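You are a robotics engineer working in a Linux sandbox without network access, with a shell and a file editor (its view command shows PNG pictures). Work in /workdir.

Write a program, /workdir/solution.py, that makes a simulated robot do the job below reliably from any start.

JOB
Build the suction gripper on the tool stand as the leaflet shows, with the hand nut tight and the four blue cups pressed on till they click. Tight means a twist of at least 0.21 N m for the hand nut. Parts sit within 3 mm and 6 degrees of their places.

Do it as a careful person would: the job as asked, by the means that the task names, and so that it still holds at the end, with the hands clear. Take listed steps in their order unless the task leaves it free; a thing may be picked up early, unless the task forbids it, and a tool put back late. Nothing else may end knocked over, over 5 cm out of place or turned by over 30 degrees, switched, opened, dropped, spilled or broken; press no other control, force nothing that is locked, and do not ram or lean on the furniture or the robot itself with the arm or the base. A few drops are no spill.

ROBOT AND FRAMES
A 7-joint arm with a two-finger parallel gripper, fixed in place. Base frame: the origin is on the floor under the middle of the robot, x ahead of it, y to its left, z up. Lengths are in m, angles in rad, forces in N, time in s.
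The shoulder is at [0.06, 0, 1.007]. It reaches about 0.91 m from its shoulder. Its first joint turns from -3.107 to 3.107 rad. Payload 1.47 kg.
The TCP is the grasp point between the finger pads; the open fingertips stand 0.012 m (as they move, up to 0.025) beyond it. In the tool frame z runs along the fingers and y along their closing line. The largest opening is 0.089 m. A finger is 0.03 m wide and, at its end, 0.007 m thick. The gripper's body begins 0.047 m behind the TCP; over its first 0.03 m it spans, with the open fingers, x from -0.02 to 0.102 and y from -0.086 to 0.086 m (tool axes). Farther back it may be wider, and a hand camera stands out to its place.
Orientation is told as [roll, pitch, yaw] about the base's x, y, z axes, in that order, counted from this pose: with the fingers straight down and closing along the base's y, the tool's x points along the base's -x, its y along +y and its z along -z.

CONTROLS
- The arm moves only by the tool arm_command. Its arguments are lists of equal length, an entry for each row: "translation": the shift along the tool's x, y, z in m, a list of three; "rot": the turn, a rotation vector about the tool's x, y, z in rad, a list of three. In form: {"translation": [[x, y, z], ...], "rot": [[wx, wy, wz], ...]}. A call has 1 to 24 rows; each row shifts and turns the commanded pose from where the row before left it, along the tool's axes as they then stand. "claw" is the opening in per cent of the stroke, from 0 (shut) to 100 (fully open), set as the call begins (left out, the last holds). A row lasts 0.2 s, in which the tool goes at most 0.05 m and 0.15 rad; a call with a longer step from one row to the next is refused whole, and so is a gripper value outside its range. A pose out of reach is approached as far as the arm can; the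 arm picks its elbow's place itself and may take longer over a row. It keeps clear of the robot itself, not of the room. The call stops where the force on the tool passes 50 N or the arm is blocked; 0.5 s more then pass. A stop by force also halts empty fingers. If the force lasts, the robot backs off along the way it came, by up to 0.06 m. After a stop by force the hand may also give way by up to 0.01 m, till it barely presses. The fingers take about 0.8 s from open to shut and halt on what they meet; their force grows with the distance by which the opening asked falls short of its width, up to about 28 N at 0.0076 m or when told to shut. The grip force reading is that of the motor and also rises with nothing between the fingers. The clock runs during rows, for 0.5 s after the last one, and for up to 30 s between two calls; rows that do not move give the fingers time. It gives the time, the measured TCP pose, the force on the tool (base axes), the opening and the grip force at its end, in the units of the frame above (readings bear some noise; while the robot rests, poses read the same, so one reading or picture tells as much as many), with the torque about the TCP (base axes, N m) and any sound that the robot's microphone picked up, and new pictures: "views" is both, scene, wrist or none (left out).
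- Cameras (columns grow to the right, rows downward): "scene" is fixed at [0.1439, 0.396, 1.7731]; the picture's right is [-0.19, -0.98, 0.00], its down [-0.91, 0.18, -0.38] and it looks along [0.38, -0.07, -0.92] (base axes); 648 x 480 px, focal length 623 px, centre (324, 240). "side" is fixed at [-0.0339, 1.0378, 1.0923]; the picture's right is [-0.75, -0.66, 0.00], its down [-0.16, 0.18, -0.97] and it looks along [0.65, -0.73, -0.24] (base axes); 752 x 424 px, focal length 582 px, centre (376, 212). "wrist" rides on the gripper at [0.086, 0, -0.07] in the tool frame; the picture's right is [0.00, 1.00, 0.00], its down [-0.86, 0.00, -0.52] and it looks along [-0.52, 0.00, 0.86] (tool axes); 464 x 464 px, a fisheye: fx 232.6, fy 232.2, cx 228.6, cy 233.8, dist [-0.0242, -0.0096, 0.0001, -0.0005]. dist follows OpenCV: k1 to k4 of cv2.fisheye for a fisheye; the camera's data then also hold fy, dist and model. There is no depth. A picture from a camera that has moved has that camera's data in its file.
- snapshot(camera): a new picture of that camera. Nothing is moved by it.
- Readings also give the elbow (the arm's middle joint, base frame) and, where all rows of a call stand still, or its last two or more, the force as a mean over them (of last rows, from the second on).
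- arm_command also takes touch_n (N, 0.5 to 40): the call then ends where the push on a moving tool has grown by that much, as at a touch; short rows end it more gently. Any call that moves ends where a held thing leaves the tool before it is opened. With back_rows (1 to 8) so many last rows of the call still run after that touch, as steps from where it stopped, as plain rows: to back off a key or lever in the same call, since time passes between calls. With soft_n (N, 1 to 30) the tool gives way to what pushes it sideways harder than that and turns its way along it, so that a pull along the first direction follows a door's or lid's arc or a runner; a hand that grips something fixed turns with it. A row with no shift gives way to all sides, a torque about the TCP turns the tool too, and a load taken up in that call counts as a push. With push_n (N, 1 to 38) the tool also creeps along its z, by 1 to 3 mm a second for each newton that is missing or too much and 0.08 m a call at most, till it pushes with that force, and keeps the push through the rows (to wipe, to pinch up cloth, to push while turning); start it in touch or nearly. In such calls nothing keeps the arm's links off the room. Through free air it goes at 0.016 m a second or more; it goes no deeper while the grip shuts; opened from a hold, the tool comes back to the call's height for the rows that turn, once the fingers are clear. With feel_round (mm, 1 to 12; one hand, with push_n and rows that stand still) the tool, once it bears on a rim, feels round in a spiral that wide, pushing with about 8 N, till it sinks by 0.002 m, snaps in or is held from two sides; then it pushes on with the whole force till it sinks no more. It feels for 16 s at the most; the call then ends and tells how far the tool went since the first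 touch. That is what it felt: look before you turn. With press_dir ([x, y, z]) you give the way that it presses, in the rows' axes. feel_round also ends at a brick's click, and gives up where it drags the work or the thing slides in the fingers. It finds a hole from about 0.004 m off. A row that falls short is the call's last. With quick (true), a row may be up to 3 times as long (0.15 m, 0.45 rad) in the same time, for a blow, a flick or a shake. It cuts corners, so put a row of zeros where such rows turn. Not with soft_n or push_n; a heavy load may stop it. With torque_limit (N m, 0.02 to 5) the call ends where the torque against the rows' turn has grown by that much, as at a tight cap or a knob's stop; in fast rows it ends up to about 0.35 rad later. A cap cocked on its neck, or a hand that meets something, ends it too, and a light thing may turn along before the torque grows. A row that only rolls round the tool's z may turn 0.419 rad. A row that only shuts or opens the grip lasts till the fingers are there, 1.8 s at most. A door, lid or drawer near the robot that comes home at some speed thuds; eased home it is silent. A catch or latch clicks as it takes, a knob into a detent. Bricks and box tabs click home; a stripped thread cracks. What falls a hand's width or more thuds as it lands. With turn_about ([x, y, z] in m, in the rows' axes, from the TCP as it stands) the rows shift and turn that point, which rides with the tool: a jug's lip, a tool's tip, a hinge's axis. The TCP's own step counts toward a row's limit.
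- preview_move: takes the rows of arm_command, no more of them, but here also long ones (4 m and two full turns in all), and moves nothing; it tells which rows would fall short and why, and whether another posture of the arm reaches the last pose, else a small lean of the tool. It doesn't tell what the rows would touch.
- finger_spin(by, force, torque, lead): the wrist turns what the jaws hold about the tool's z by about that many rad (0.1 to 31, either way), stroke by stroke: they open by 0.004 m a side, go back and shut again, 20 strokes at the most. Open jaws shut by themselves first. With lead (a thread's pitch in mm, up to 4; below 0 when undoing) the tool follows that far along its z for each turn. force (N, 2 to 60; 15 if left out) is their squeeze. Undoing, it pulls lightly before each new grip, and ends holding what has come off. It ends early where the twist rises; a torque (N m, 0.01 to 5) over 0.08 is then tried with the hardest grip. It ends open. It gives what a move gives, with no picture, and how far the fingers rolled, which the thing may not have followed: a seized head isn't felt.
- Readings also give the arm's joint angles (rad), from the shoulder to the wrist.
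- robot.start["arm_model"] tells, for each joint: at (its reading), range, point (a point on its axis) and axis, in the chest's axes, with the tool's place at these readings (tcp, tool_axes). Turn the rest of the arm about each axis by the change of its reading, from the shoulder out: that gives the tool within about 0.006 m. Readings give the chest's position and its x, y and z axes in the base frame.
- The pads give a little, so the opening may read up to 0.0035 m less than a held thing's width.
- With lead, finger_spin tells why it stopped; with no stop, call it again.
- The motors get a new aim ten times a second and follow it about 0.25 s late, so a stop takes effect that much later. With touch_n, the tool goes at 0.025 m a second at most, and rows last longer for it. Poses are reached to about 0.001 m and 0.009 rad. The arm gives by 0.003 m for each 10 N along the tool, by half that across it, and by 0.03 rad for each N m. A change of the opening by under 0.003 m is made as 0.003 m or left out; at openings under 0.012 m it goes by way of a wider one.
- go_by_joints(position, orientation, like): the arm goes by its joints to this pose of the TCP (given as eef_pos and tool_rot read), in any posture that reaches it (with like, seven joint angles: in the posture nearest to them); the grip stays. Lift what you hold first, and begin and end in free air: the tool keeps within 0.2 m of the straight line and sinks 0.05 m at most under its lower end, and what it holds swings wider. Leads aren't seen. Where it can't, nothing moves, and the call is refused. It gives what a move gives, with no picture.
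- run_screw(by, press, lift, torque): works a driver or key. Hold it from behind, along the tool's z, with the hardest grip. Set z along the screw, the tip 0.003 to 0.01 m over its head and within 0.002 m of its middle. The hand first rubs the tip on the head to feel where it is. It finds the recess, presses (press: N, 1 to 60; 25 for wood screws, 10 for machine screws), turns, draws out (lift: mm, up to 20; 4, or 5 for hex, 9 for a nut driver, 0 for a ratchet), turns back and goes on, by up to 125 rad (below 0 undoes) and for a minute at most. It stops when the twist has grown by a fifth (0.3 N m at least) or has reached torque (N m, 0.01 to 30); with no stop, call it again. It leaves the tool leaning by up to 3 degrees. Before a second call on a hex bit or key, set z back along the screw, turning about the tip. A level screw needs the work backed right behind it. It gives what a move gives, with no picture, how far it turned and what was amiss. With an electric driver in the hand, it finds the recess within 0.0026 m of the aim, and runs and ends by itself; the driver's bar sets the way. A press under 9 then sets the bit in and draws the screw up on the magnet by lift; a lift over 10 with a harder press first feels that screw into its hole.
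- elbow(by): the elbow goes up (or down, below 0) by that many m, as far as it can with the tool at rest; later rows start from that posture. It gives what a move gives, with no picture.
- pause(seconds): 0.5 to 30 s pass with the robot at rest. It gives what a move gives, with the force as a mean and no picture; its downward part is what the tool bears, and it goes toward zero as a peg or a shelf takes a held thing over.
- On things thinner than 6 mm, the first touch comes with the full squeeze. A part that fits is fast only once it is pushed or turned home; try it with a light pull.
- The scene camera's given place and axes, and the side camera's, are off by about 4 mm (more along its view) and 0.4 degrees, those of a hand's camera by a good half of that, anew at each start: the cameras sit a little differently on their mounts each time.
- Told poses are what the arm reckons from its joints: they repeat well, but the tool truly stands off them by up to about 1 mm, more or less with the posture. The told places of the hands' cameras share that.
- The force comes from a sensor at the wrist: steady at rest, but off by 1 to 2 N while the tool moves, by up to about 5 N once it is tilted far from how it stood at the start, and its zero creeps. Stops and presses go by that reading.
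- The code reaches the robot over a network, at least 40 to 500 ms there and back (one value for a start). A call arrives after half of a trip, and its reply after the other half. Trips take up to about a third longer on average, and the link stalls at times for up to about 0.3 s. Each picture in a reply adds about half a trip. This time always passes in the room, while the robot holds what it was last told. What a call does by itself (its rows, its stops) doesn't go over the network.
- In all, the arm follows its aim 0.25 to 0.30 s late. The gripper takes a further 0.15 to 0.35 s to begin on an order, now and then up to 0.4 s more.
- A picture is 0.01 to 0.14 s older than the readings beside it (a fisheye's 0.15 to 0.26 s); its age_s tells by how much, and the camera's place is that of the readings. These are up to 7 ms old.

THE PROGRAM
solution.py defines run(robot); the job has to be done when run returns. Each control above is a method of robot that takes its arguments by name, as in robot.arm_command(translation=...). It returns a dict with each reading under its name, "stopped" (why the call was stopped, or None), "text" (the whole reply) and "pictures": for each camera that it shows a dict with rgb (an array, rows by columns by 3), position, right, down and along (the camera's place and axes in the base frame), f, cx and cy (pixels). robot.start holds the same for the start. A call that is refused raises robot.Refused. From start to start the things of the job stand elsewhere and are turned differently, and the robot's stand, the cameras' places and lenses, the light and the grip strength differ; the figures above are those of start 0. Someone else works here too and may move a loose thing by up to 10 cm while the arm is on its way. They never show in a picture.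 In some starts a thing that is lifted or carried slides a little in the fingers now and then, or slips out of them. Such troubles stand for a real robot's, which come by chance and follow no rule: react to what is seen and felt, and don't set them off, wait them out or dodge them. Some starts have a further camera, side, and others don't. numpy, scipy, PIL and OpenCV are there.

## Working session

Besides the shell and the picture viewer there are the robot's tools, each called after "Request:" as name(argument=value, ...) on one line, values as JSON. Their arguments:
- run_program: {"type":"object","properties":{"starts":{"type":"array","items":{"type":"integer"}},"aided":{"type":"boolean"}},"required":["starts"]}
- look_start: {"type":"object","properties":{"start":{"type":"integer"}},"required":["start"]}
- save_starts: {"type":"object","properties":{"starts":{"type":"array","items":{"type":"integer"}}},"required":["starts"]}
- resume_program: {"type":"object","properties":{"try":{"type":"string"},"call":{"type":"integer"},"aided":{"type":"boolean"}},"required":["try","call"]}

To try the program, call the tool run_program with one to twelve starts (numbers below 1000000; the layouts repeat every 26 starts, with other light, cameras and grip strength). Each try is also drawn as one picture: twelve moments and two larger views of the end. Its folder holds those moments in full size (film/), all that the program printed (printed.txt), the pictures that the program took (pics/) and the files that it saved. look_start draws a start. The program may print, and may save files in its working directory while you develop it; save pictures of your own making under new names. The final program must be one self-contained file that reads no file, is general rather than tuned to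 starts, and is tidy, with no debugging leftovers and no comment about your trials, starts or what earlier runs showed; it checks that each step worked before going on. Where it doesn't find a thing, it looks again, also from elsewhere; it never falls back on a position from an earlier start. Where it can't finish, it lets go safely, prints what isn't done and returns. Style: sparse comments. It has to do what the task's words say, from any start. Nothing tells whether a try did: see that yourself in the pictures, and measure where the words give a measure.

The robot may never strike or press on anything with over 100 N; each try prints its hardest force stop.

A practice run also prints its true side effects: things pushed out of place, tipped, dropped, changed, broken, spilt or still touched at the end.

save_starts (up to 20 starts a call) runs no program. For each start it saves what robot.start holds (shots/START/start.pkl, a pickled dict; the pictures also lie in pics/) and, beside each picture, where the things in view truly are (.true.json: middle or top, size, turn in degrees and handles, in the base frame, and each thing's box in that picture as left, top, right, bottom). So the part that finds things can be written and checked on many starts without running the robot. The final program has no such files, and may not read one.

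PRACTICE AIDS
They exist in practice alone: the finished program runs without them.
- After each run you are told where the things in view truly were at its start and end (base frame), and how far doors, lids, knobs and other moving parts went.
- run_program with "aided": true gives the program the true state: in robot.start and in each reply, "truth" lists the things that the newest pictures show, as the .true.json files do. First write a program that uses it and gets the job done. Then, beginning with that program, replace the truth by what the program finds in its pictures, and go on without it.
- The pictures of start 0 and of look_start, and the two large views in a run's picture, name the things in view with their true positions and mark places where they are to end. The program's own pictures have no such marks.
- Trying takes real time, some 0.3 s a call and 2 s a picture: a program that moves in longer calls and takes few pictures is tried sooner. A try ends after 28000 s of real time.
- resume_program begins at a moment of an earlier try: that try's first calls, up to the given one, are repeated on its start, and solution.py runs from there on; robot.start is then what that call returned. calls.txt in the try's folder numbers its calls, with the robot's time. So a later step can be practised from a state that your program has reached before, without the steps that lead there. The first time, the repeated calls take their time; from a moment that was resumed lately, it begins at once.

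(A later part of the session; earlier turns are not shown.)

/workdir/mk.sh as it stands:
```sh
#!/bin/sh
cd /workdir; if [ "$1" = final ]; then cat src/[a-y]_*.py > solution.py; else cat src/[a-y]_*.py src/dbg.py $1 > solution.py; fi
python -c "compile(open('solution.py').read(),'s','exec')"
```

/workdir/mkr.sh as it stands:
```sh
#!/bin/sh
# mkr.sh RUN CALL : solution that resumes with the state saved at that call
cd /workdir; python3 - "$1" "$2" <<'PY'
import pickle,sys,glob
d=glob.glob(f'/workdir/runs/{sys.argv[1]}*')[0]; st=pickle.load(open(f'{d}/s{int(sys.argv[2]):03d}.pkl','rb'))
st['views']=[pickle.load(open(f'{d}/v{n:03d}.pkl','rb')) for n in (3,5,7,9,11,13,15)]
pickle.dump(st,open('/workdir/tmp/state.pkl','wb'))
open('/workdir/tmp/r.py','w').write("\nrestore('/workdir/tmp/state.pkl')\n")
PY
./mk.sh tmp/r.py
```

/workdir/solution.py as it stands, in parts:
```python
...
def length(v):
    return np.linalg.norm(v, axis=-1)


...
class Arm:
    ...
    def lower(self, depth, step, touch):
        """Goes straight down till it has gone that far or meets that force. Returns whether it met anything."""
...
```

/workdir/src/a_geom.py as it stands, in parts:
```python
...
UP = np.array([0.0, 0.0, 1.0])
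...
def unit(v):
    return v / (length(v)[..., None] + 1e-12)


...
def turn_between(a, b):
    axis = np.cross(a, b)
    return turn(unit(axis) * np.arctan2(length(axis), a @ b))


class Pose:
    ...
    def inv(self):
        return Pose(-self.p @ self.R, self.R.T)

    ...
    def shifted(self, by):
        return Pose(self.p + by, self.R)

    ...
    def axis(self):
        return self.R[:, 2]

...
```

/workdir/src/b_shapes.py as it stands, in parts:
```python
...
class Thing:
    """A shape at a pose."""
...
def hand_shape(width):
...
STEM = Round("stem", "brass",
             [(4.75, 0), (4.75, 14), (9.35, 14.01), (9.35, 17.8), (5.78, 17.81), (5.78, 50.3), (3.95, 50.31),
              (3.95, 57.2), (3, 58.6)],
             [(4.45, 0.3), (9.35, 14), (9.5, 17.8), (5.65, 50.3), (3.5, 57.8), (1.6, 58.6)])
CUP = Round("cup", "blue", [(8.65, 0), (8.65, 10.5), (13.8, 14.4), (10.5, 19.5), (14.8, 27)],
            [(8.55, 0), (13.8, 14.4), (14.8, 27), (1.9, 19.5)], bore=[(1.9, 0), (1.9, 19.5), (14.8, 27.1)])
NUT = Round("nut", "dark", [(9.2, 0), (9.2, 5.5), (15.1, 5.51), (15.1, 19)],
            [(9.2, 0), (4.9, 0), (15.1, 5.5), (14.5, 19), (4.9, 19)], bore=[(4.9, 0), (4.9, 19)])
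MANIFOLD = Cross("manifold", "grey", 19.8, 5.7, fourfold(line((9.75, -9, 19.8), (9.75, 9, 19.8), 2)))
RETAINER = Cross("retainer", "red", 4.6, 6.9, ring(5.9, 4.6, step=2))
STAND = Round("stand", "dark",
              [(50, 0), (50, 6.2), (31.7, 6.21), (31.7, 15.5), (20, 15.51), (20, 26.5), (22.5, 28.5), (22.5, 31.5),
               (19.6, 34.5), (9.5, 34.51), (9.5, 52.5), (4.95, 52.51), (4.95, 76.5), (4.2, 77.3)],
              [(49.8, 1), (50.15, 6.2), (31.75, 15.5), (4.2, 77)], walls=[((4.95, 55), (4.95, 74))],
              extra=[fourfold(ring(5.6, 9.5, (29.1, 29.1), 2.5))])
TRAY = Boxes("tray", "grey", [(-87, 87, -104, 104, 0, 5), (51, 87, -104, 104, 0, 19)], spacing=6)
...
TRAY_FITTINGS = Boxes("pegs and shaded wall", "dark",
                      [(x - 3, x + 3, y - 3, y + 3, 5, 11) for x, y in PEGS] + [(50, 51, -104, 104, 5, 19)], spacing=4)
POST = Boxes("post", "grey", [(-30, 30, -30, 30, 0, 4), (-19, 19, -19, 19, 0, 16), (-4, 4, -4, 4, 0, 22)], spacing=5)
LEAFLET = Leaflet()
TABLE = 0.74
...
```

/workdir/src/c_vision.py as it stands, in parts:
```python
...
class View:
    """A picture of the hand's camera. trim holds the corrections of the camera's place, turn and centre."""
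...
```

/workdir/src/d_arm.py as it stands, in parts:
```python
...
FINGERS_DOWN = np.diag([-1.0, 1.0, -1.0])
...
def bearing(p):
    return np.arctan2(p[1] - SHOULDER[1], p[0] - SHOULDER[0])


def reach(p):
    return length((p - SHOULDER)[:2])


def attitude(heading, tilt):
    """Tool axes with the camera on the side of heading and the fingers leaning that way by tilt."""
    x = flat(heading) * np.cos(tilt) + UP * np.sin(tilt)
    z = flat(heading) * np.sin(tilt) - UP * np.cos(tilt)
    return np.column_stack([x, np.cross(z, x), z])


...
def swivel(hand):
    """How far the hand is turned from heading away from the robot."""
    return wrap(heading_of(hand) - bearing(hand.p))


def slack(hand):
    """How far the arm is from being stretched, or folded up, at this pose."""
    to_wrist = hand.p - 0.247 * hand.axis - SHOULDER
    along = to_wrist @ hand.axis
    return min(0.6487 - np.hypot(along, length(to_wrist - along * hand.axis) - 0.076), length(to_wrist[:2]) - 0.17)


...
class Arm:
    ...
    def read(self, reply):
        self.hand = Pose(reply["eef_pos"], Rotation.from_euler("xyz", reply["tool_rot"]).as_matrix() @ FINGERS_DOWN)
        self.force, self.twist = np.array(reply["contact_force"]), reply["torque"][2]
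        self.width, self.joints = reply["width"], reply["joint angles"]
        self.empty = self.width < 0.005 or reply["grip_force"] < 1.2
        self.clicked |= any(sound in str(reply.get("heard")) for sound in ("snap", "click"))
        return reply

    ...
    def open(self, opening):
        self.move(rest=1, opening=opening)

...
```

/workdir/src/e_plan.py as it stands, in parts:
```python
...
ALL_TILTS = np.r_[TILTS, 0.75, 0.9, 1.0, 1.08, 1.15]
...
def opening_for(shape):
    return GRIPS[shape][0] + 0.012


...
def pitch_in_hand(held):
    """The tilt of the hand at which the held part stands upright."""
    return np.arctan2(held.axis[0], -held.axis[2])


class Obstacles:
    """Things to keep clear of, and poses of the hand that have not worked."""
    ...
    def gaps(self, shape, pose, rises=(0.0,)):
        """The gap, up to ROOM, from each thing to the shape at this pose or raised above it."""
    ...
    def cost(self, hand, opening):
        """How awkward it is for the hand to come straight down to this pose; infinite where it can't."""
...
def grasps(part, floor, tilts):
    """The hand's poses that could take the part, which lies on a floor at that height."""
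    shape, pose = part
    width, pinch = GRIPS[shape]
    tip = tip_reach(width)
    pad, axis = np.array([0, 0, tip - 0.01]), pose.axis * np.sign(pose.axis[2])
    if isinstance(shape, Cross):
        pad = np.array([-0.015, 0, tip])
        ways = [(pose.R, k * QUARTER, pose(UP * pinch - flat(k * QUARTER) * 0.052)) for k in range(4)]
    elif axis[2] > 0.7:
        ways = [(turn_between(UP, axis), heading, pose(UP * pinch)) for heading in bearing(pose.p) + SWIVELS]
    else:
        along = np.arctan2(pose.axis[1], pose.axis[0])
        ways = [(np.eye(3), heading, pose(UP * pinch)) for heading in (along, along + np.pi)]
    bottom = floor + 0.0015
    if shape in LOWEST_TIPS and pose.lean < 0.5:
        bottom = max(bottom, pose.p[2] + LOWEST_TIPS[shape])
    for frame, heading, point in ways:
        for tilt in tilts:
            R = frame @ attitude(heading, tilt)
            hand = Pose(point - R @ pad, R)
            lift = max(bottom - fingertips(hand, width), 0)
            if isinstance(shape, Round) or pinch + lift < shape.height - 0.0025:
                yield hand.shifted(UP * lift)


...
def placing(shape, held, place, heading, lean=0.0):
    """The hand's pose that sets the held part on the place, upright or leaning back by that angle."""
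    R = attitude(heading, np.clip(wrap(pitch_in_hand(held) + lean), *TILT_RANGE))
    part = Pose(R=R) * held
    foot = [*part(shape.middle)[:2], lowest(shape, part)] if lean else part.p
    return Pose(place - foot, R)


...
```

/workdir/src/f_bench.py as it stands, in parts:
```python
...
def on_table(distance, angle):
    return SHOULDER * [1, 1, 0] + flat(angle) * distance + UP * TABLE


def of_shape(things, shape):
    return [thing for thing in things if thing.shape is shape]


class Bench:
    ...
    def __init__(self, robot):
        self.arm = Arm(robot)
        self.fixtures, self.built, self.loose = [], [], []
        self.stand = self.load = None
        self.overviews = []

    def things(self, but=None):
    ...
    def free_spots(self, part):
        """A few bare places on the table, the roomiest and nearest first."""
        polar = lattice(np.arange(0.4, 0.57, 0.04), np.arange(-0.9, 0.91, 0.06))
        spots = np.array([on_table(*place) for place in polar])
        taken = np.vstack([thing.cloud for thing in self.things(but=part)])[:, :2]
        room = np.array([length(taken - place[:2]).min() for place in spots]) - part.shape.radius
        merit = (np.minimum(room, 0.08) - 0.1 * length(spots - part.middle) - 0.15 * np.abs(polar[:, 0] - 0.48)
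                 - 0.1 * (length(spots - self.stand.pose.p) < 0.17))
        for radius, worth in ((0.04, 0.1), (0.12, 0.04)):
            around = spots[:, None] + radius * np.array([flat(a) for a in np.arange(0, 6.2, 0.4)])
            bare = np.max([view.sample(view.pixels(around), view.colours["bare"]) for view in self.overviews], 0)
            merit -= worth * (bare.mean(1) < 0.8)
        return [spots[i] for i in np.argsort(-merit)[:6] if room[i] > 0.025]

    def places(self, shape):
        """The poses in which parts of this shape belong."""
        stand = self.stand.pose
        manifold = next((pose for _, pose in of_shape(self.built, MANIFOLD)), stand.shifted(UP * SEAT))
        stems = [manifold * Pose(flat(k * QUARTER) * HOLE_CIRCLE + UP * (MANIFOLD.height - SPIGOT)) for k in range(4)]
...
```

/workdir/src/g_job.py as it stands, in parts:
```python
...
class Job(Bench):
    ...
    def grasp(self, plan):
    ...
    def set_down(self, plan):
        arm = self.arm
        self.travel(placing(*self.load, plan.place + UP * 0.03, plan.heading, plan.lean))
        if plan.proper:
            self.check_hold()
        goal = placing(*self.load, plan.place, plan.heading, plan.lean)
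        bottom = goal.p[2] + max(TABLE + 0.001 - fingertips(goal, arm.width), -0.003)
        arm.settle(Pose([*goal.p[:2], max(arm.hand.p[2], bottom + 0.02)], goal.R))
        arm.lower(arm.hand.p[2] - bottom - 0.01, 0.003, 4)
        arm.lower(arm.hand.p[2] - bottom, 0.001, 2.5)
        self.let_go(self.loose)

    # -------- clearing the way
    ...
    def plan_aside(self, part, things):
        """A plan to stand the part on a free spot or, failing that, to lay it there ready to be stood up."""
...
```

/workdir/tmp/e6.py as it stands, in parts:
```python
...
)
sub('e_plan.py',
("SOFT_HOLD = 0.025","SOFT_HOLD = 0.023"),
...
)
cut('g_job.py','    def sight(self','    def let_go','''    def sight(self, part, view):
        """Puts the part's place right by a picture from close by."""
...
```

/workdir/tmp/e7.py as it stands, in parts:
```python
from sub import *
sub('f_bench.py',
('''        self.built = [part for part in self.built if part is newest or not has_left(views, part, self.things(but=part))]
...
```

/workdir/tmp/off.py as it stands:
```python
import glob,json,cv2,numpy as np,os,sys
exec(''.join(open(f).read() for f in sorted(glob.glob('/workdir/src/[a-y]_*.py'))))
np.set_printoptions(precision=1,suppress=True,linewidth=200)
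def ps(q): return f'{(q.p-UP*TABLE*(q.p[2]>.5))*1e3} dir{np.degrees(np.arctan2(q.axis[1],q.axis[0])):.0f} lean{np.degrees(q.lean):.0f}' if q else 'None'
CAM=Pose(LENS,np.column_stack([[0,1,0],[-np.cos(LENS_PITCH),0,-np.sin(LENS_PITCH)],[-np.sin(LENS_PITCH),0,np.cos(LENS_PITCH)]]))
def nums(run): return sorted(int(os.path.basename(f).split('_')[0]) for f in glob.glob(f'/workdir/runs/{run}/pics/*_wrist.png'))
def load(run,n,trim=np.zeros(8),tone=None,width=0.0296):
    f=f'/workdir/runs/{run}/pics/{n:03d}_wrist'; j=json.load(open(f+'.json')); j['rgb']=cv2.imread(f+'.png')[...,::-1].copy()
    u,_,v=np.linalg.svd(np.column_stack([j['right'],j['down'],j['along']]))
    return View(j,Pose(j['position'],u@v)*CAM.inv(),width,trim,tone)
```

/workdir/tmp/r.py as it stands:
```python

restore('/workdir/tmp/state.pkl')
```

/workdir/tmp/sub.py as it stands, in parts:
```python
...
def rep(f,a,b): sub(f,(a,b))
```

```bash
cd /workdir && cat > tmp/t378.py <<'EOF'
import pickle,sys
exec(open('/workdir/tmp/off.py').read())
SH={s.name:s for s in(STEM,CUP,NUT,MANIFOLD,RETAINER,STAND,TRAY,TRAY_FITTINGS,POST,LEAFLET)}
st=pickle.load(open('/workdir/runs/041_start378/s230.pkl','rb'))
L={n:[Thing(SH[a],Pose(p,R)) for a,p,R in st[n]] for n in('fixtures','built','loose')}
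for n in L:
    for t in L[n]: print(n,t.shape.name,ps(t.pose))
part=[t for t in L['loose'] if t.pose.lean>1][0]
part.pose=Pose([.4927,.3373,TABLE+.0112],turn_between(UP,unit(np.array([-44.8,-35.2,-6.0]))))
things=[t for n in L for t in L[n] if t is not part]
ob=Obstacles(things)
np.set_printoptions(precision=3)
for hand in grasps(part,TABLE,ALL_TILTS):
    body=hand_shape(opening_for(STEM))
    g=ob.gaps(body,hand,(0,0.02,0.045))
    print(round(swivel(hand),2),round(np.arccos(-hand.axis[2]),2),'pitch',round(pitch_in_hand(hand.inv()*part.pose),2),'slack',round(slack(hand),3),round(slack(hand.shifted(UP*.06)),3),'low',round(hand(body.pieces[:4])[...,2].min()-TABLE,4),'gap',round(g.min(),4),things[g.argmin()].shape.name,ob.cost(hand,opening_for(STEM)))
EOF
python3 tmp/t378.py
```

```text
fixtures leaflet [854.3 180.7   0. ] dir0 lean0
fixtures stand [640.4 250.8   0.4] dir-78 lean0
fixtures tray [627.4  48.2   0. ] dir0 lean0
fixtures pegs and shaded wall [627.4  48.2   0. ] dir0 lean0
fixtures post [739.5 422.5   0. ] dir0 lean0
built manifold [640.5 251.   35.4] dir-105 lean0
built stem [691.3 252.3  40.6] dir-109 lean0
loose retainer [739.5 422.5  16. ] dir0 lean0
loose stem [795.7  90.4   0. ] dir0 lean0
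loose stem [661.  -44.9   5. ] dir0 lean0
loose cup [417.2 202.7   0. ] dir0 lean0
loose cup [472.6 157.8   0. ] dir0 lean0
loose cup [ 675.4 -152.     0. ] dir0 lean0
loose nut [520.3  31.3   0. ] dir0 lean0
loose cup [359.2 375.9   1. ] dir51 lean0
loose stem [493.8 337.   13.4] dir-142 lean96
-3.14 0.0 pitch 1.68 slack 0.209 0.204 low 0.0625 gap 0.02 leaflet inf
-3.14 0.1 pitch 1.78 slack 0.182 0.176 low 0.0619 gap 0.02 leaflet inf
-3.14 0.2 pitch 1.88 slack 0.155 0.149 low 0.0607 gap 0.02 leaflet inf
-3.14 0.3 pitch 1.98 slack 0.128 0.122 low 0.0589 gap 0.02 leaflet inf
-3.14 0.45 pitch 2.13 slack 0.087 0.082 low 0.0551 gap 0.02 leaflet inf
-3.14 0.6 pitch 2.28 slack 0.048 0.044 low 0.0502 gap 0.02 leaflet inf
-3.14 0.75 pitch 2.43 slack 0.01 0.008 low 0.0441 gap 0.02 leaflet inf
-3.14 0.9 pitch 2.58 slack -0.026 -0.026 low 0.0371 gap 0.02 leaflet inf
-3.14 1.0 pitch 2.68 slack -0.048 -0.047 low 0.0319 gap 0.02 leaflet inf
-3.14 1.08 pitch 2.76 slack -0.065 -0.062 low 0.0245 gap 0.02 leaflet inf
-3.14 1.15 pitch 2.83 slack -0.079 -0.075 low 0.017 gap 0.02 leaflet inf
0.0 0.0 pitch -1.68 slack 0.209 0.204 low 0.0625 gap 0.02 leaflet 1.667302844634583e-06
0.0 0.1 pitch -1.58 slack 0.235 0.23 low 0.0619 gap 0.02 leaflet 1.928522673509585e-06
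0.0 0.2 pitch -1.48 slack 0.259 0.256 low 0.0607 gap 0.02 leaflet 2.698617828461436e-06
0.0 0.3 pitch -1.38 slack 0.268 0.268 low 0.0589 gap 0.02 leaflet 3.9860305954543855e-06
0.0 0.45 pitch -1.23 slack 0.232 0.232 low 0.0551 gap 0.02 leaflet 6.9044160738724e-06
0.0 0.6 pitch -1.08 slack 0.198 0.198 low 0.0502 gap 0.02 leaflet 1.1028106665662241e-05
0.0 0.75 pitch -0.93 slack 0.167 0.167 low 0.0441 gap 0.02 leaflet 1.6374649610143566e-05
0.0 0.9 pitch -0.78 slack 0.141 0.141 low 0.0371 gap 0.0162 cup 2.2953637994503648e-05
0.0 1.0 pitch -0.68 slack 0.125 0.125 low 0.0319 gap 0.006 cup 1.7198048476382046
0.0 1.08 pitch -0.6 slack 0.115 0.115 low 0.0245 gap -0.0013 cup inf
0.0 1.15 pitch -0.53 slack 0.107 0.107 low 0.017 gap -0.0067 cup inf
```

```bash
cd /workdir/tmp && cat > e1.py <<'EOF'
from sub import *
rep('../src/e_plan.py' if False else 'e_plan.py','''        along = np.arctan2(pose.axis[1], pose.axis[0])
''','''        along = np.arctan2(pose.axis[1], pose.axis[0])
        pinch += 0.003 * (shape is STEM)  # the fingers' sides have to clear its collar
''')
rep('f_bench.py','''            merit -= worth * (bare.mean(1) < 0.8)
''','''            merit -= worth * (bare.mean(1) < 0.8)
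        if part.pose.lean >= 0.7:  # to stand it up from there, the hand has to come in nearly flat
            obstacles = Obstacles(self.things(but=part))
            for i, (distance, angle) in enumerate(polar):
                hand = Pose(on_table(distance - 0.025, angle) + UP * 0.025, attitude(angle, ALL_TILTS[-1]))
                merit[i] -= 0.05 * min(obstacles.cost(hand, opening_for(part.shape)), 3)
''')
EOF
cat sub.py; python3 e1.py; cd ..; grep -n "clear its collar" src/e_plan.py; grep -n "nearly flat" src/f_bench.py; grep -E "^  \.(218|244) " runs/041_start378/log.txt; grep -B3 -A1 -h "did not close" runs/041_start3{20,74}/log.txt | grep claw=0 | cut -c1-140; grep -h -B1 -A12 "lean 0.00" runs/041_start320/log.txt | grep -E "tilt 1\.|claw=0" | head
```

```text
def sub(f,*pairs):
    f='/workdir/src/'+f; s=open(f).read()
    for a,b in pairs:
        assert a in s,(f,a)
        s=s.replace(a,b)
    open(f,'w').write(s)
def cut(f,a,b,new):
    f='/workdir/src/'+f; s=open(f).read(); i=s.index(a); j=s.index(b,i) if b else len(s)
    open(f,'w').write(s[:i]+new+s[j:])

def rep(f,a,b): sub(f,(a,b))
111:        pinch += 0.003 * (shape is STEM)  # the fingers' sides have to clear its collar
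207:        if part.pose.lean >= 0.7:  # to stand it up from there, the hand has to come in nearly flat
  .218 arm n1 claw=0 p[464.2 316.1  32.8] F[0.9, -0.4, 3.3] T0.03 w11.6 g28 j-0.1  
  .244 arm n1 claw=0 p[462.1 312.9  32.2] F[0.0, -0.3, 2.9] T0.02 w11.6 g28 j-0.1  
  .263 arm n1 claw=0 p[441.9 291.3  26.6] F[0.2, 0.1, 0.0] T-0.02 w18.3 g28 j0.6  
  .240 arm n1 claw=0 p[537.3 -25.6  30.9] F[0.4, 0.0, 0.0] T0.0 w18.0 g28 j0.2  
  .259 arm n1 claw=0 p[537.7 -26.1  30.6] F[-0.2, 0.2, -0.2] T-0.01 w18.0 g28 j0.1  
  .79 arm n1 claw=0 p[386.3 310.5  30.9] F[0.1, 0.3, 0.0] T0.03 w26.0 g28 j0.5  
  .117 arm n1 claw=0 p[667.1 142.7  47.6] F[0.2, -0.3, -0.3] T-0.03 w11.5 g28 j-0.4  
  .146 arm n1 claw=0 p[693.7 236.7  48.4] F[0.1, -0.2, 0.0] T-0.02 w12.1 g28 j0.3  
  .180 arm n1 claw=0 p[555.   54.8  52.9] F[0.1, -0.5, 0.3] T-0.02 w12.1 g28 j-0.0  
  .231 arm n1 claw=0 p[753.8 154.7  49. ] F[0.4, -0.1, 0.0] T-0.02 w11.5 g28 j0.7  
  plan stem 0.0s cost 4.58 swivel 0.03 tilt 1.08 -> [439.2 294.3   0. ] swivel 0.00 lean 0.00
  .308 arm n1 claw=0 p[424.9 285.1  26.6] F[0.2, -0.3, 0.5] T0.0 w12.1 g28 j-0.6  
  .329 arm n1 claw=0 p[440.4 295.   48. ] F[0.0, 0.0, -0.1] T-0.02 w12.1 g28 j0.7  
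  .363 arm n1 claw=0 p[641.3 369.7  41.4] F[0.2, -0.2, 0.5] T0.0 w26.0 g28 j0.3  
  .383 arm n1 claw=0 p[641.4 372.6  41.2] F[0.1, -0.2, 0.0] T0.02 w26.0 g28 j-0.6  
```

```bash
cd /workdir && cat >> tmp/t378.py <<'EOF'
import time
job=Job.__new__(Job); job.fixtures,job.built,job.loose=L['fixtures'],L['built'],L['loose']; job.stand=of_shape(job.fixtures,STAND)[0]; job.shunned=[]; job.load=None
job.overviews=[]
for n in (3,5,7,9,11,13,15):
    g=pickle.load(open(f'/workdir/runs/041_start378/v{n:03d}.pkl','rb')); r=g['last']
    job.overviews.append(View(g['pic'],Pose(r['eef_pos'],Rotation.from_euler('xyz',r['tool_rot']).as_matrix()@FINGERS_DOWN),r['width'],st['trim'],st['tone']))
t=time.time(); spots=job.free_spots(part); print(time.time()-t)
for s in spots: print(s,round(reach(s),2),round(bearing(s),2))
for i in range(3):
    plan=job.plan_aside(part,job.things(but=part))
    print(plan.cost,plan.place,plan.lean,np.arccos(-plan.grasp.axis[2]))
    if plan.lean==0: break
    held=plan.grasp.inv()*part.pose
    part.pose=placing(STEM,held,plan.place,plan.heading,plan.lean)*held
    print(ps(part.pose))
EOF
python3 tmp/t378.py | tail -14
```

```text
0.0 0.9 pitch -0.78 slack 0.138 0.138 low 0.0371 gap 0.0163 cup 2.322775451012886e-05
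0.0 1.0 pitch -0.68 slack 0.122 0.122 low 0.0319 gap 0.006 cup 1.7643727042185495
0.0 1.08 pitch -0.6 slack 0.112 0.112 low 0.0245 gap -0.0008 cup inf
0.0 1.15 pitch -0.53 slack 0.104 0.104 low 0.017 gap -0.0068 cup inf
0.2684783935546875
[0.451 0.343 0.74 ] 0.52 0.72
[0.421 0.317 0.74 ] 0.48 0.72
[ 0.519 -0.142  0.74 ] 0.48 -0.3
[ 0.509 -0.169  0.74 ] 0.48 -0.36
[0.391 0.29  0.74 ] 0.44 0.72
[ 0.498 -0.196  0.74 ] 0.48 -0.42
0.006471409583903079 [0.451 0.343 0.74 ] 1.675720080476748 0.0
[472.846 362.094  11.135] dir-139 lean96
4.805961516852042 [0.421 0.317 0.74 ] 0.0 1.08
```

```bash
cd /workdir && ./mkr.sh 041_start378 148 && grep -nE "^ *(147|148|149)\b" runs/041_start378/calls.txt | cut -c1-160
```

```text
147:147 309.3 s arm_command
148:148 310.8 s arm_command
149:149 316.4 s arm_command
```

Request:
resume_program(try="041_start378", call=148, aided=true)

```text
start 378: the program ran to its end; ended at 1188 s after 375 calls; force stops 0; side effects: none; picture: runs/042_start378/film.png
truly, at the start (base frame, m): cross manifold middle [0.514, 0.364, 0.75], turned -99.0 degrees; cross retainer middle [0.74, 0.42, 0.758], turned -90.0 degrees; brass stem middle [0.661, -0.046, 0.774], turned 92.0 degrees; brass stem middle [0.727, 0.189, 0.769], turned 97.0 degrees; brass stem middle [0.786, 0.213, 0.769], turned 68.0 degrees; brass stem middle [0.795, 0.09, 0.769], turned 137.0 degrees; suction cup middle [0.418, 0.202, 0.754], turned 110.0 degrees; suction cup middle [0.473, 0.157, 0.754], turned -27.0 degrees; suction cup middle [0.675, -0.153, 0.754], turned 118.0 degrees; suction cup middle [0.7, 0.252, 0.754], turned 173.0 degrees; hand nut middle [0.52, 0.03, 0.749], turned 133.0 degrees
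truly, at the end (base frame, m): cross manifold middle [0.641, 0.25, 0.785], turned 180.0 degrees; cross retainer middle [0.64, 0.251, 0.801], turned -91.0 degrees; brass stem middle [0.64, 0.201, 0.809], turned 138.0 degrees; brass stem middle [0.691, 0.251, 0.809], turned 102.0 degrees; brass stem middle [0.642, 0.301, 0.809], turned -107.0 degrees; brass stem middle [0.591, 0.251, 0.809], turned 167.0 degrees; suction cup middle [0.591, 0.251, 0.845], turned 105.0 degrees; suction cup middle [0.641, 0.301, 0.845], turned -20.0 degrees; suction cup middle [0.691, 0.251, 0.845], turned 153.0 degrees; suction cup middle [0.64, 0.201, 0.845], turned -169.0 degrees; hand nut middle [0.64, 0.25, 0.813], turned 123.0 degrees
The nut is tightened to 0.46 N m.
The gripper is built.
```

```bash
cd /workdir/tmp && cat > e2.py <<'EOF'
from sub import *
rep('f_bench.py','''        self.overviews = []
''','''        self.overviews, self.used_spots = [], []
''')
rep('f_bench.py','''                 - 0.1 * (length(spots - self.stand.pose.p) < 0.17))
''','''                 - 0.1 * (length(spots - self.stand.pose.p) < 0.17)
                 - 0.01 * sum(length(spots - used) < 0.05 for used in self.used_spots))
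''')
rep('g_job.py','''        arm.lower(arm.hand.p[2] - bottom, 0.001, 2.5)
''','''        arm.lower(arm.hand.p[2] - bottom, 0.001, 2.5)
        self.used_spots.append(plan.place)
''')
EOF
python3 e2.py; cd ..; sed -i 's/job.shunned=\[\]; /job.shunned=[]; job.used_spots=[np.array([.451,.343,.74])]; /' tmp/t378.py; python3 tmp/t378.py | tail -9; ./mk.sh final; cp solution.py old/final_v2.py; awk 'length>120' solution.py; wc -l solution.py; grep -nE "open\(|pickle|truth|debug|TODO" solution.py | grep -v "arm.open\|def open" ; grep -n "#" solution.py | cut -c1-170; head -20 solution.py
```

```text
[0.451 0.343 0.74 ] 0.52 0.72
[ 0.519 -0.142  0.74 ] 0.48 -0.3
[ 0.509 -0.169  0.74 ] 0.48 -0.36
[0.391 0.29  0.74 ] 0.44 0.72
[ 0.498 -0.196  0.74 ] 0.48 -0.42
[ 0.557 -0.154  0.74 ] 0.52 -0.3
0.006471409583903079 [0.451 0.343 0.74 ] 1.675720080476748 0.0
[472.846 362.094  11.135] dir-139 lean96
4.805961516852042 [0.391 0.29  0.74 ] 0.0 1.08
1808 solution.py
1123:    def in_the_open(self, p):
82:# ---------------------------------------------------------------- shapes (tables in mm, origin at the bottom centre)
83:# A shape has edges (rows of a point and its tangent), convex pieces for its silhouette and a cloud for clearance.
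310:# ---------------------------------------------------------------- pictures
433:        if shape is STAND:  # only its base is dark
435:        if shape is MANIFOLD:  # its sides mirror the table
447:        if shape is NUT:  # its hub is brass
500:# ---------------------------------------------------------------- finding things
633:# ---------------------------------------------------------------- measuring
727:# ---------------------------------------------------------------- the arm
883:# ---------------------------------------------------------------- planning
891:# For each part: its width in the jaws and the height at which they pinch it.
894:LOWEST_TIPS = {STEM: 0.022, NUT: 0.003, CUP: 0.004}  # over the foot of an upright part
895:SOFT_HOLD = 0.019  # the opening that holds a rubber cup without crushing it
992:        pinch += 0.003 * (shape is STEM)  # the fingers' sides have to clear its collar
1086:# ---------------------------------------------------------------- knowing the bench
1292:        if part.pose.lean >= 0.7:  # to stand it up from there, the hand has to come in nearly flat
1341:        if older and not self.missing():  # a missing part could be hiding them
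1347:# ---------------------------------------------------------------- the job
1349:# Over the table: what each part has to get past on its way down, and the lowest height at which it can catch.
1355:GIVE = 1.5  # the side force to which the hand gives way while it pushes
1357:KNOB_HOLD = 0.006 + tip_reach(GRIPS[NUT][0])  # the TCP over the nut's foot, with the fingertips clear of the retainer
1358:TIGHT_TWISTS = (0.34, 0.32, 0.3, 0.28)  # for each new grip, all well over the 0.21 N m asked
1381:    # -------- taking and putting
1460:    # -------- clearing the way
1510:    # -------- building
1599:            touch = 6 if catches and self.load.shape is STEM else 3  # a stem slides in along its hole's chamfer
1639:                arm.open(GRIPS[CUP][0] + 0.006)  # a new grip squares a cocked cup
"""Builds the suction gripper: manifold, four stems, retainer, hand nut, four cups."""
import contextlib
import functools

import cv2
import numpy as np
from scipy.spatial.transform import Rotation

MM = 1e-3
UP = np.array([0.0, 0.0, 1.0])
QUARTER = np.pi / 2


def turn(vector):
    return Rotation.from_rotvec(vector).as_matrix()


def turn_vector(R):
    return Rotation.from_matrix(R).as_rotvec()
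```

Request:
run_program(starts=[379,380,381,382,383,384,385,386,387,388,389,390])

```text
start 379: the program ran to its end; ended at 1015 s after 527 calls; force stops 0; side effects: none; picture: runs/043_start379/film.png
truly, at the start (base frame, m): cross manifold middle [0.463, 0.372, 0.75], turned 141.0 degrees; cross retainer middle [0.69, 0.47, 0.758], turned -90.0 degrees; brass stem middle [0.443, -0.012, 0.769], turned -138.0 degrees; brass stem middle [0.664, 0.364, 0.769], turned -106.0 degrees; brass stem middle [0.611, 0.365, 0.769], turned 31.0 degrees; brass stem middle [0.685, 0.167, 0.769], turned 46.0 degrees; suction cup middle [0.745, 0.054, 0.754], turned 101.0 degrees; suction cup middle [0.593, 0.099, 0.759], turned 14.0 degrees; suction cup middle [0.417, 0.224, 0.754], turned -27.0 degrees; suction cup middle [0.447, 0.144, 0.754], turned -20.0 degrees; hand nut middle [0.559, -0.08, 0.749], turned 158.0 degrees
truly, at the end (base frame, m): cross manifold middle [0.59, 0.3, 0.785], turned 91.0 degrees; cross retainer middle [0.591, 0.301, 0.801], turned -89.0 degrees; brass stem middle [0.641, 0.301, 0.809], turned -109.0 degrees; brass stem middle [0.541, 0.3, 0.809], turned -92.0 degrees; brass stem middle [0.589, 0.35, 0.809], turned 19.0 degrees; brass stem middle [0.591, 0.251, 0.809], turned 79.0 degrees; suction cup middle [0.641, 0.301, 0.845], turned 127.0 degrees; suction cup middle [0.591, 0.251, 0.845], turned -50.0 degrees; suction cup middle [0.541, 0.3, 0.845], turned -26.0 degrees; suction cup middle [0.589, 0.351, 0.845], turned -7.0 degrees; hand nut middle [0.59, 0.3, 0.813], turned -106.0 degrees
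Hitch: the part left the fingers
The nut is tightened to 0.37 N m.
Hitch: the part left the fingers
The gripper is built.

start 380: the program ran to its end; ended at 1000 s after 516 calls; force stops 0; side effects: none; picture: runs/043_start380/film.png
truly, at the start (base frame, m): cross manifold middle [0.463, 0.379, 0.75], turned -16.0 degrees; cross retainer middle [0.69, 0.37, 0.758], turned -90.0 degrees; brass stem middle [0.739, -0.119, 0.769], turned 5.0 degrees; brass stem middle [0.662, 0.238, 0.769], turned -18.0 degrees; brass stem middle [0.66, 0.115, 0.769], turned 145.0 degrees; brass stem middle [0.351, 0.141, 0.769], turned 40.0 degrees; suction cup middle [0.579, 0.334, 0.754], turned -34.0 degrees; suction cup middle [0.72, 0.065, 0.754], turned -23.0 degrees; suction cup middle [0.408, 0.16, 0.754], turned 61.0 degrees; suction cup middle [0.742, 0.125, 0.754], turned -177.0 degrees; hand nut middle [0.537, -0.033, 0.754], turned 177.0 degrees
truly, at the end (base frame, m): cross manifold middle [0.59, 0.2, 0.785], turned -89.0 degrees; cross retainer middle [0.591, 0.2, 0.801], turned -89.0 degrees; brass stem middle [0.59, 0.25, 0.809], turned 40.0 degrees; brass stem middle [0.641, 0.201, 0.809], turned -65.0 degrees; brass stem middle [0.541, 0.199, 0.809], turned -88.0 degrees; brass stem middle [0.591, 0.15, 0.809], turned 29.0 degrees; suction cup middle [0.641, 0.201, 0.845], turned -59.0 degrees; suction cup middle [0.591, 0.15, 0.845], turned -59.0 degrees; suction cup middle [0.541, 0.199, 0.845], turned 58.0 degrees; suction cup middle [0.59, 0.25, 0.845], turned 171.0 degrees; hand nut middle [0.59, 0.2, 0.813], turned 178.0 degrees; leaflet middle [0.87, 0.239, 0.873], turned -90.0 degrees
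The nut is tightened to 0.36 N m.
Hitch: the part left the fingers
Hitch: there is no free way
The gripper is built.

start 381: the program ran to its end; ended at 851 s after 418 calls; force stops 0; side effects: none; picture: runs/043_start381/film.png
truly, at the start (base frame, m): cross manifold middle [0.371, 0.421, 0.75], turned 134.0 degrees; cross retainer middle [0.69, 0.37, 0.758], turned -90.0 degrees; brass stem middle [0.74, 0.244, 0.769], turned 168.0 degrees; brass stem middle [0.683, 0.185, 0.769], turned -4.0 degrees; brass stem middle [0.562, 0.048, 0.774], turned 22.0 degrees; brass stem middle [0.726, 0.156, 0.769], turned 7.0 degrees; suction cup middle [0.495, 0.246, 0.754], turned 86.0 degrees; suction cup middle [0.44, 0.146, 0.754], turned -14.0 degrees; suction cup middle [0.759, 0.044, 0.754], turned 76.0 degrees; suction cup middle [0.427, -0.025, 0.754], turned -177.0 degrees; hand nut middle [0.504, 0.342, 0.749], turned 113.0 degrees
truly, at the end (base frame, m): cross manifold middle [0.59, 0.2, 0.785], turned 91.0 degrees; cross retainer middle [0.59, 0.2, 0.801], turned -89.0 degrees; brass stem middle [0.59, 0.25, 0.809], turned 116.0 degrees; brass stem middle [0.641, 0.201, 0.809], turned 21.0 degrees; brass stem middle [0.592, 0.15, 0.809], turned 32.0 degrees; brass stem middle [0.541, 0.199, 0.809], turned 16.0 degrees; suction cup middle [0.641, 0.201, 0.845], turned 7.0 degrees; suction cup middle [0.541, 0.199, 0.845], turned 11.0 degrees; suction cup middle [0.592, 0.15, 0.845], turned 54.0 degrees; suction cup middle [0.59, 0.25, 0.845], turned -147.0 degrees; hand nut middle [0.59, 0.2, 0.813], turned 66.0 degrees
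The nut is tightened to 0.46 N m.
The gripper is built.

start 382: the program ran to its end; ended at 950 s after 498 calls; force stops 0; side effects: none; picture: runs/043_start382/film.png
truly, at the start (base frame, m): cross manifold middle [0.408, 0.526, 0.75], turned -132.0 degrees; cross retainer middle [0.69, 0.47, 0.758], turned -90.0 degrees; brass stem middle [0.714, -0.003, 0.769], turned 147.0 degrees; brass stem middle [0.42, 0.223, 0.769], turned 95.0 degrees; brass stem middle [0.681, 0.293, 0.769], turned -159.0 degrees; brass stem middle [0.714, 0.105, 0.769], turned 82.0 degrees; suction cup middle [0.429, 0.357, 0.754], turned -178.0 degrees; suction cup middle [0.543, 0.157, 0.759], turned -178.0 degrees; suction cup middle [0.476, 0.304, 0.754], turned -130.0 degrees; suction cup middle [0.672, -0.094, 0.754], turned 18.0 degrees; hand nut middle [0.608, 0.077, 0.754], turned 60.0 degrees
truly, at the end (base frame, m): cross manifold middle [0.59, 0.3, 0.785], turned -179.0 degrees; cross retainer middle [0.591, 0.3, 0.801], turned -91.0 degrees; brass stem middle [0.591, 0.251, 0.809], turned 172.0 degrees; brass stem middle [0.591, 0.351, 0.809], turned 101.0 degrees; brass stem middle [0.641, 0.301, 0.809], turned -134.0 degrees; brass stem middle [0.541, 0.3, 0.809], turned 108.0 degrees; suction cup middle [0.541, 0.3, 0.845], turned 171.0 degrees; suction cup middle [0.591, 0.351, 0.845], turned -162.0 degrees; suction cup middle [0.641, 0.301, 0.845], turned -140.0 degrees; suction cup middle [0.591, 0.251, 0.845], turned 55.0 degrees; hand nut middle [0.59, 0.3, 0.813], turned 59.0 degrees
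The nut is tightened to 0.37 N m.
The gripper is built.

start 383: the program ran to its end; ended at 955 s after 435 calls; force stops 0; side effects: none; picture: runs/043_start383/film.png
truly, at the start (base frame, m): cross manifold middle [0.483, 0.446, 0.75], turned -26.0 degrees; cross retainer middle [0.69, 0.37, 0.758], turned -90.0 degrees; brass stem middle [0.385, 0.084, 0.769], turned -98.0 degrees; brass stem middle [0.716, 0.006, 0.769], turned -118.0 degrees; brass stem middle [0.731, -0.143, 0.769], turned 54.0 degrees; brass stem middle [0.562, 0.144, 0.769], turned -145.0 degrees; suction cup middle [0.725, 0.228, 0.754], turned -60.0 degrees; suction cup middle [0.608, -0.03, 0.759], turned 109.0 degrees; suction cup middle [0.687, 0.168, 0.754], turned -156.0 degrees; suction cup middle [0.456, 0.038, 0.754], turned 108.0 degrees; hand nut middle [0.567, 0.059, 0.754], turned -17.0 degrees
truly, at the end (base frame, m): cross manifold middle [0.591, 0.2, 0.785], turned -90.0 degrees; cross retainer middle [0.591, 0.201, 0.801], turned -91.0 degrees; brass stem middle [0.591, 0.25, 0.809], turned -86.0 degrees; brass stem middle [0.591, 0.151, 0.809], turned -104.0 degrees; brass stem middle [0.541, 0.201, 0.809], turned 89.0 degrees; brass stem middle [0.641, 0.2, 0.809], turned -167.0 degrees; suction cup middle [0.591, 0.151, 0.845], turned -63.0 degrees; suction cup middle [0.541, 0.201, 0.845], turned 135.0 degrees; suction cup middle [0.641, 0.2, 0.845], turned -117.0 degrees; suction cup middle [0.591, 0.25, 0.845], turned 127.0 degrees; hand nut middle [0.59, 0.2, 0.813], turned 79.0 degrees
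The nut is tightened to 0.36 N m.
The gripper is built.

start 384: the program ran to its end; ended at 994 s after 440 calls; force stops 0; side effects: none; picture: runs/043_start384/film.png
truly, at the start (base frame, m): cross manifold middle [0.492, 0.525, 0.75], turned -37.0 degrees; cross retainer middle [0.69, 0.52, 0.758], turned -90.0 degrees; brass stem middle [0.49, 0.389, 0.769], turned 116.0 degrees; brass stem middle [0.704, 0.298, 0.769], turned -109.0 degrees; brass stem middle [0.415, 0.333, 0.769], turned 172.0 degrees; brass stem middle [0.723, 0.253, 0.769], turned -83.0 degrees; suction cup middle [0.586, -0.016, 0.754], turned 49.0 degrees; suction cup middle [0.456, 0.267, 0.754], turned -128.0 degrees; suction cup middle [0.607, 0.052, 0.759], turned -36.0 degrees; suction cup middle [0.77, 0.168, 0.754], turned -101.0 degrees; hand nut middle [0.736, 0.394, 0.749], turned 58.0 degrees
truly, at the end (base frame, m): cross manifold middle [0.591, 0.35, 0.785], turned -90.0 degrees; cross retainer middle [0.591, 0.35, 0.801], turned -90.0 degrees; brass stem middle [0.591, 0.4, 0.809], turned 112.0 degrees; brass stem middle [0.541, 0.35, 0.809], turned -87.0 degrees; brass stem middle [0.641, 0.35, 0.809], turned 161.0 degrees; brass stem middle [0.591, 0.301, 0.809], turned -64.0 degrees; suction cup middle [0.641, 0.35, 0.845], turned 83.0 degrees; suction cup middle [0.591, 0.4, 0.845], turned -103.0 degrees; suction cup middle [0.591, 0.301, 0.845], turned -11.0 degrees; suction cup middle [0.541, 0.35, 0.845], turned -78.0 degrees; hand nut middle [0.59, 0.35, 0.813], turned 32.0 degrees
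The nut is tightened to 0.35 N m.
The gripper is built.

start 385: the program ran to its end; ended at 909 s after 463 calls; force stops 0; side effects: none; picture: runs/043_start385/film.png
truly, at the start (base frame, m): cross manifold middle [0.466, 0.26, 0.75], turned -3.0 degrees; cross retainer middle [0.69, 0.27, 0.758], turned -90.0 degrees; brass stem middle [0.598, -0.089, 0.774], turned -6.0 degrees; brass stem middle [0.45, -0.153, 0.769], turned 1.0 degrees; brass stem middle [0.472, 0.061, 0.769], turned -51.0 degrees; brass stem middle [0.683, -0.065, 0.769], turned 32.0 degrees; suction cup middle [0.661, 0.045, 0.754], turned -126.0 degrees; suction cup middle [0.514, 0.14, 0.754], turned -50.0 degrees; suction cup middle [0.393, 0.098, 0.754], turned 70.0 degrees; suction cup middle [0.703, -0.252, 0.754], turned -100.0 degrees; hand nut middle [0.702, 0.129, 0.749], turned -109.0 degrees
truly, at the end (base frame, m): cross manifold middle [0.591, 0.1, 0.785], turned 0.0 degrees; cross retainer middle [0.591, 0.099, 0.801], turned -90.0 degrees; brass stem middle [0.641, 0.1, 0.809], turned 11.0 degrees; brass stem middle [0.541, 0.1, 0.809], turned 33.0 degrees; brass stem middle [0.59, 0.05, 0.809], turned -56.0 degrees; brass stem middle [0.591, 0.15, 0.809], turned 42.0 degrees; suction cup middle [0.641, 0.1, 0.845], turned -74.0 degrees; suction cup middle [0.59, 0.05, 0.845], turned -4.0 degrees; suction cup middle [0.591, 0.15, 0.845], turned 70.0 degrees; suction cup middle [0.541, 0.1, 0.845], turned -67.0 degrees; hand nut middle [0.59, 0.1, 0.813], turned -125.0 degrees; leaflet middle [0.885, 0.163, 0.873], turned -89.0 degrees
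The nut is tightened to 0.41 N m.
The gripper is built.

start 386: the program ran to its end; ended at 877 s after 453 calls; force stops 0; side effects: none; picture: runs/043_start386/film.png
truly, at the start (base frame, m): cross manifold middle [0.459, 0.298, 0.75], turned 61.0 degrees; cross retainer middle [0.69, 0.27, 0.758], turned -90.0 degrees; brass stem middle [0.458, -0.099, 0.769], turned -6.0 degrees; brass stem middle [0.455, 0.159, 0.769], turned 4.0 degrees; brass stem middle [0.49, 0.115, 0.769], turned -159.0 degrees; brass stem middle [0.483, -0.169, 0.769], turned -86.0 degrees; suction cup middle [0.504, 0.053, 0.754], turned 72.0 degrees; suction cup middle [0.719, -0.12, 0.754], turned -53.0 degrees; suction cup middle [0.7, 0.076, 0.754], turned -3.0 degrees; suction cup middle [0.806, -0.216, 0.754], turned 59.0 degrees; hand nut middle [0.434, 0.095, 0.749], turned -166.0 degrees
truly, at the end (base frame, m): cross manifold middle [0.59, 0.1, 0.785], turned -2.0 degrees; cross retainer middle [0.59, 0.101, 0.801], turned -91.0 degrees; brass stem middle [0.541, 0.102, 0.809], turned 19.0 degrees; brass stem middle [0.641, 0.099, 0.809], turned -10.0 degrees; brass stem middle [0.589, 0.05, 0.809], turned -170.0 degrees; brass stem middle [0.592, 0.15, 0.809], turned -49.0 degrees; suction cup middle [0.589, 0.05, 0.845], turned 70.0 degrees; suction cup middle [0.541, 0.102, 0.845], turned -31.0 degrees; suction cup middle [0.641, 0.099, 0.845], turned 0.0 degrees; suction cup middle [0.592, 0.15, 0.845], turned 91.0 degrees; hand nut middle [0.59, 0.1, 0.813], turned 168.0 degrees; leaflet middle [0.9, 0.043, 0.873], turned -86.0 degrees
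The nut is tightened to 0.35 N m.
The gripper is built.

start 387: the program ran to its end; ended at 1001 s after 482 calls; force stops 0; side effects: none; picture: runs/043_start387/film.png
truly, at the start (base frame, m): cross manifold middle [0.474, 0.586, 0.75], turned 174.0 degrees; cross retainer middle [0.69, 0.57, 0.758], turned -90.0 degrees; brass stem middle [0.7, 0.352, 0.769], turned -35.0 degrees; brass stem middle [0.583, 0.248, 0.774], turned 134.0 degrees; brass stem middle [0.496, 0.027, 0.769], turned 27.0 degrees; brass stem middle [0.709, 0.236, 0.769], turned 72.0 degrees; suction cup middle [0.551, 0.447, 0.754], turned -94.0 degrees; suction cup middle [0.414, 0.339, 0.754], turned 8.0 degrees; suction cup middle [0.474, 0.342, 0.754], turned -100.0 degrees; suction cup middle [0.525, 0.079, 0.754], turned 172.0 degrees; hand nut middle [0.769, 0.077, 0.749], turned 56.0 degrees
truly, at the end (base frame, m): cross manifold middle [0.591, 0.399, 0.785], turned 90.0 degrees; cross retainer middle [0.589, 0.4, 0.801], turned -90.0 degrees; brass stem middle [0.54, 0.4, 0.809], turned -24.0 degrees; brass stem middle [0.59, 0.35, 0.809], turned 140.0 degrees; brass stem middle [0.64, 0.4, 0.809], turned 68.0 degrees; brass stem middle [0.59, 0.45, 0.809], turned 34.0 degrees; suction cup middle [0.59, 0.45, 0.845], turned -5.0 degrees; suction cup middle [0.59, 0.35, 0.845], turned -1.0 degrees; suction cup middle [0.54, 0.4, 0.845], turned -146.0 degrees; suction cup middle [0.64, 0.4, 0.845], turned 116.0 degrees; hand nut middle [0.59, 0.4, 0.813], turned 45.0 degrees
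The nut is tightened to 0.43 N m.
The gripper is built.

start 388: the program ran to its end; ended at 859 s after 431 calls; force stops 0; side effects: none; picture: runs/043_start388/film.png
truly, at the start (base frame, m): cross manifold middle [0.458, 0.333, 0.75], turned 24.0 degrees; cross retainer middle [0.69, 0.37, 0.758], turned -90.0 degrees; brass stem middle [0.765, 0.202, 0.769], turned -13.0 degrees; brass stem middle [0.76, -0.019, 0.769], turned -85.0 degrees; brass stem middle [0.722, -0.001, 0.769], turned -12.0 degrees; brass stem middle [0.735, 0.154, 0.769], turned 56.0 degrees; suction cup middle [0.637, 0.27, 0.754], turned 112.0 degrees; suction cup middle [0.555, -0.17, 0.754], turned -94.0 degrees; suction cup middle [0.607, 0.017, 0.759], turned 97.0 degrees; suction cup middle [0.462, 0.181, 0.754], turned -132.0 degrees; hand nut middle [0.738, 0.091, 0.749], turned 144.0 degrees
truly, at the end (base frame, m): cross manifold middle [0.59, 0.201, 0.785], turned 0.0 degrees; cross retainer middle [0.591, 0.2, 0.801], turned -91.0 degrees; brass stem middle [0.541, 0.201, 0.809], turned 7.0 degrees; brass stem middle [0.589, 0.151, 0.809], turned -44.0 degrees; brass stem middle [0.641, 0.2, 0.809], turned 9.0 degrees; brass stem middle [0.591, 0.251, 0.809], turned 71.0 degrees; suction cup middle [0.591, 0.251, 0.845], turned 88.0 degrees; suction cup middle [0.589, 0.151, 0.845], turned -61.0 degrees; suction cup middle [0.641, 0.2, 0.845], turned 115.0 degrees; suction cup middle [0.541, 0.201, 0.845], turned -157.0 degrees; hand nut middle [0.59, 0.2, 0.813], turned 135.0 degrees
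The nut is tightened to 0.41 N m.
The gripper is built.

start 389: the program ran to its end; ended at 1076 s after 482 calls; force stops 0; side effects: none; picture: runs/043_start389/film.png
truly, at the start (base frame, m): cross manifold middle [0.505, 0.323, 0.75], turned -154.0 degrees; cross retainer middle [0.74, 0.37, 0.758], turned -90.0 degrees; brass stem middle [0.658, 0.077, 0.774], turned 157.0 degrees; brass stem middle [0.73, -0.142, 0.769], turned -90.0 degrees; brass stem middle [0.738, 0.108, 0.769], turned -132.0 degrees; brass stem middle [0.558, 0.046, 0.774], turned -130.0 degrees; suction cup middle [0.737, 0.219, 0.754], turned -78.0 degrees; suction cup middle [0.448, 0.148, 0.754], turned 43.0 degrees; suction cup middle [0.654, -0.003, 0.759], turned -84.0 degrees; suction cup middle [0.792, 0.058, 0.754], turned -106.0 degrees; hand nut middle [0.816, -0.092, 0.749], turned -133.0 degrees
truly, at the end (base frame, m): cross manifold middle [0.641, 0.199, 0.785], turned 180.0 degrees; cross retainer middle [0.64, 0.2, 0.801], turned -90.0 degrees; brass stem middle [0.591, 0.2, 0.809], turned -165.0 degrees; brass stem middle [0.64, 0.25, 0.809], turned -36.0 degrees; brass stem middle [0.64, 0.149, 0.809], turned -134.0 degrees; brass stem middle [0.69, 0.199, 0.809], turned -122.0 degrees; suction cup middle [0.591, 0.2, 0.845], turned -63.0 degrees; suction cup middle [0.64, 0.149, 0.845], turned 37.0 degrees; suction cup middle [0.69, 0.199, 0.845], turned -66.0 degrees; suction cup middle [0.64, 0.25, 0.845], turned -123.0 degrees; hand nut middle [0.64, 0.2, 0.813], turned -132.0 degrees
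Hitch: the part left the fingers
The nut is tightened to 0.43 N m.
The gripper is built.

start 390: the program ran to its end; ended at 942 s after 488 calls; force stops 0; side effects: none; picture: runs/043_start390/film.png
truly, at the start (base frame, m): cross manifold middle [0.507, 0.601, 0.75], turned 15.0 degrees; cross retainer middle [0.69, 0.52, 0.758], turned -90.0 degrees; brass stem middle [0.67, 0.344, 0.769], turned 136.0 degrees; brass stem middle [0.743, 0.258, 0.769], turned -3.0 degrees; brass stem middle [0.454, 0.302, 0.769], turned -47.0 degrees; brass stem middle [0.7, 0.27, 0.769], turned 123.0 degrees; suction cup middle [0.52, 0.288, 0.754], turned 115.0 degrees; suction cup middle [0.399, 0.265, 0.754], turned -6.0 degrees; suction cup middle [0.555, 0.188, 0.759], turned -150.0 degrees; suction cup middle [0.471, -0.041, 0.754], turned -88.0 degrees; hand nut middle [0.569, 0.453, 0.749], turned -63.0 degrees
truly, at the end (base frame, m): cross manifold middle [0.59, 0.35, 0.785], turned -1.0 degrees; cross retainer middle [0.591, 0.351, 0.801], turned -91.0 degrees; brass stem middle [0.591, 0.401, 0.809], turned 143.0 degrees; brass stem middle [0.589, 0.301, 0.809], turned 17.0 degrees; brass stem middle [0.641, 0.35, 0.809], turned -74.0 degrees; brass stem middle [0.54, 0.351, 0.809], turned 150.0 degrees; suction cup middle [0.54, 0.351, 0.845], turned 96.0 degrees; suction cup middle [0.591, 0.401, 0.845], turned -7.0 degrees; suction cup middle [0.589, 0.301, 0.845], turned -107.0 degrees; suction cup middle [0.641, 0.35, 0.845], turned -51.0 degrees; hand nut middle [0.59, 0.35, 0.813], turned -173.0 degrees
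The nut is tightened to 0.36 N m.
The gripper is built.
```

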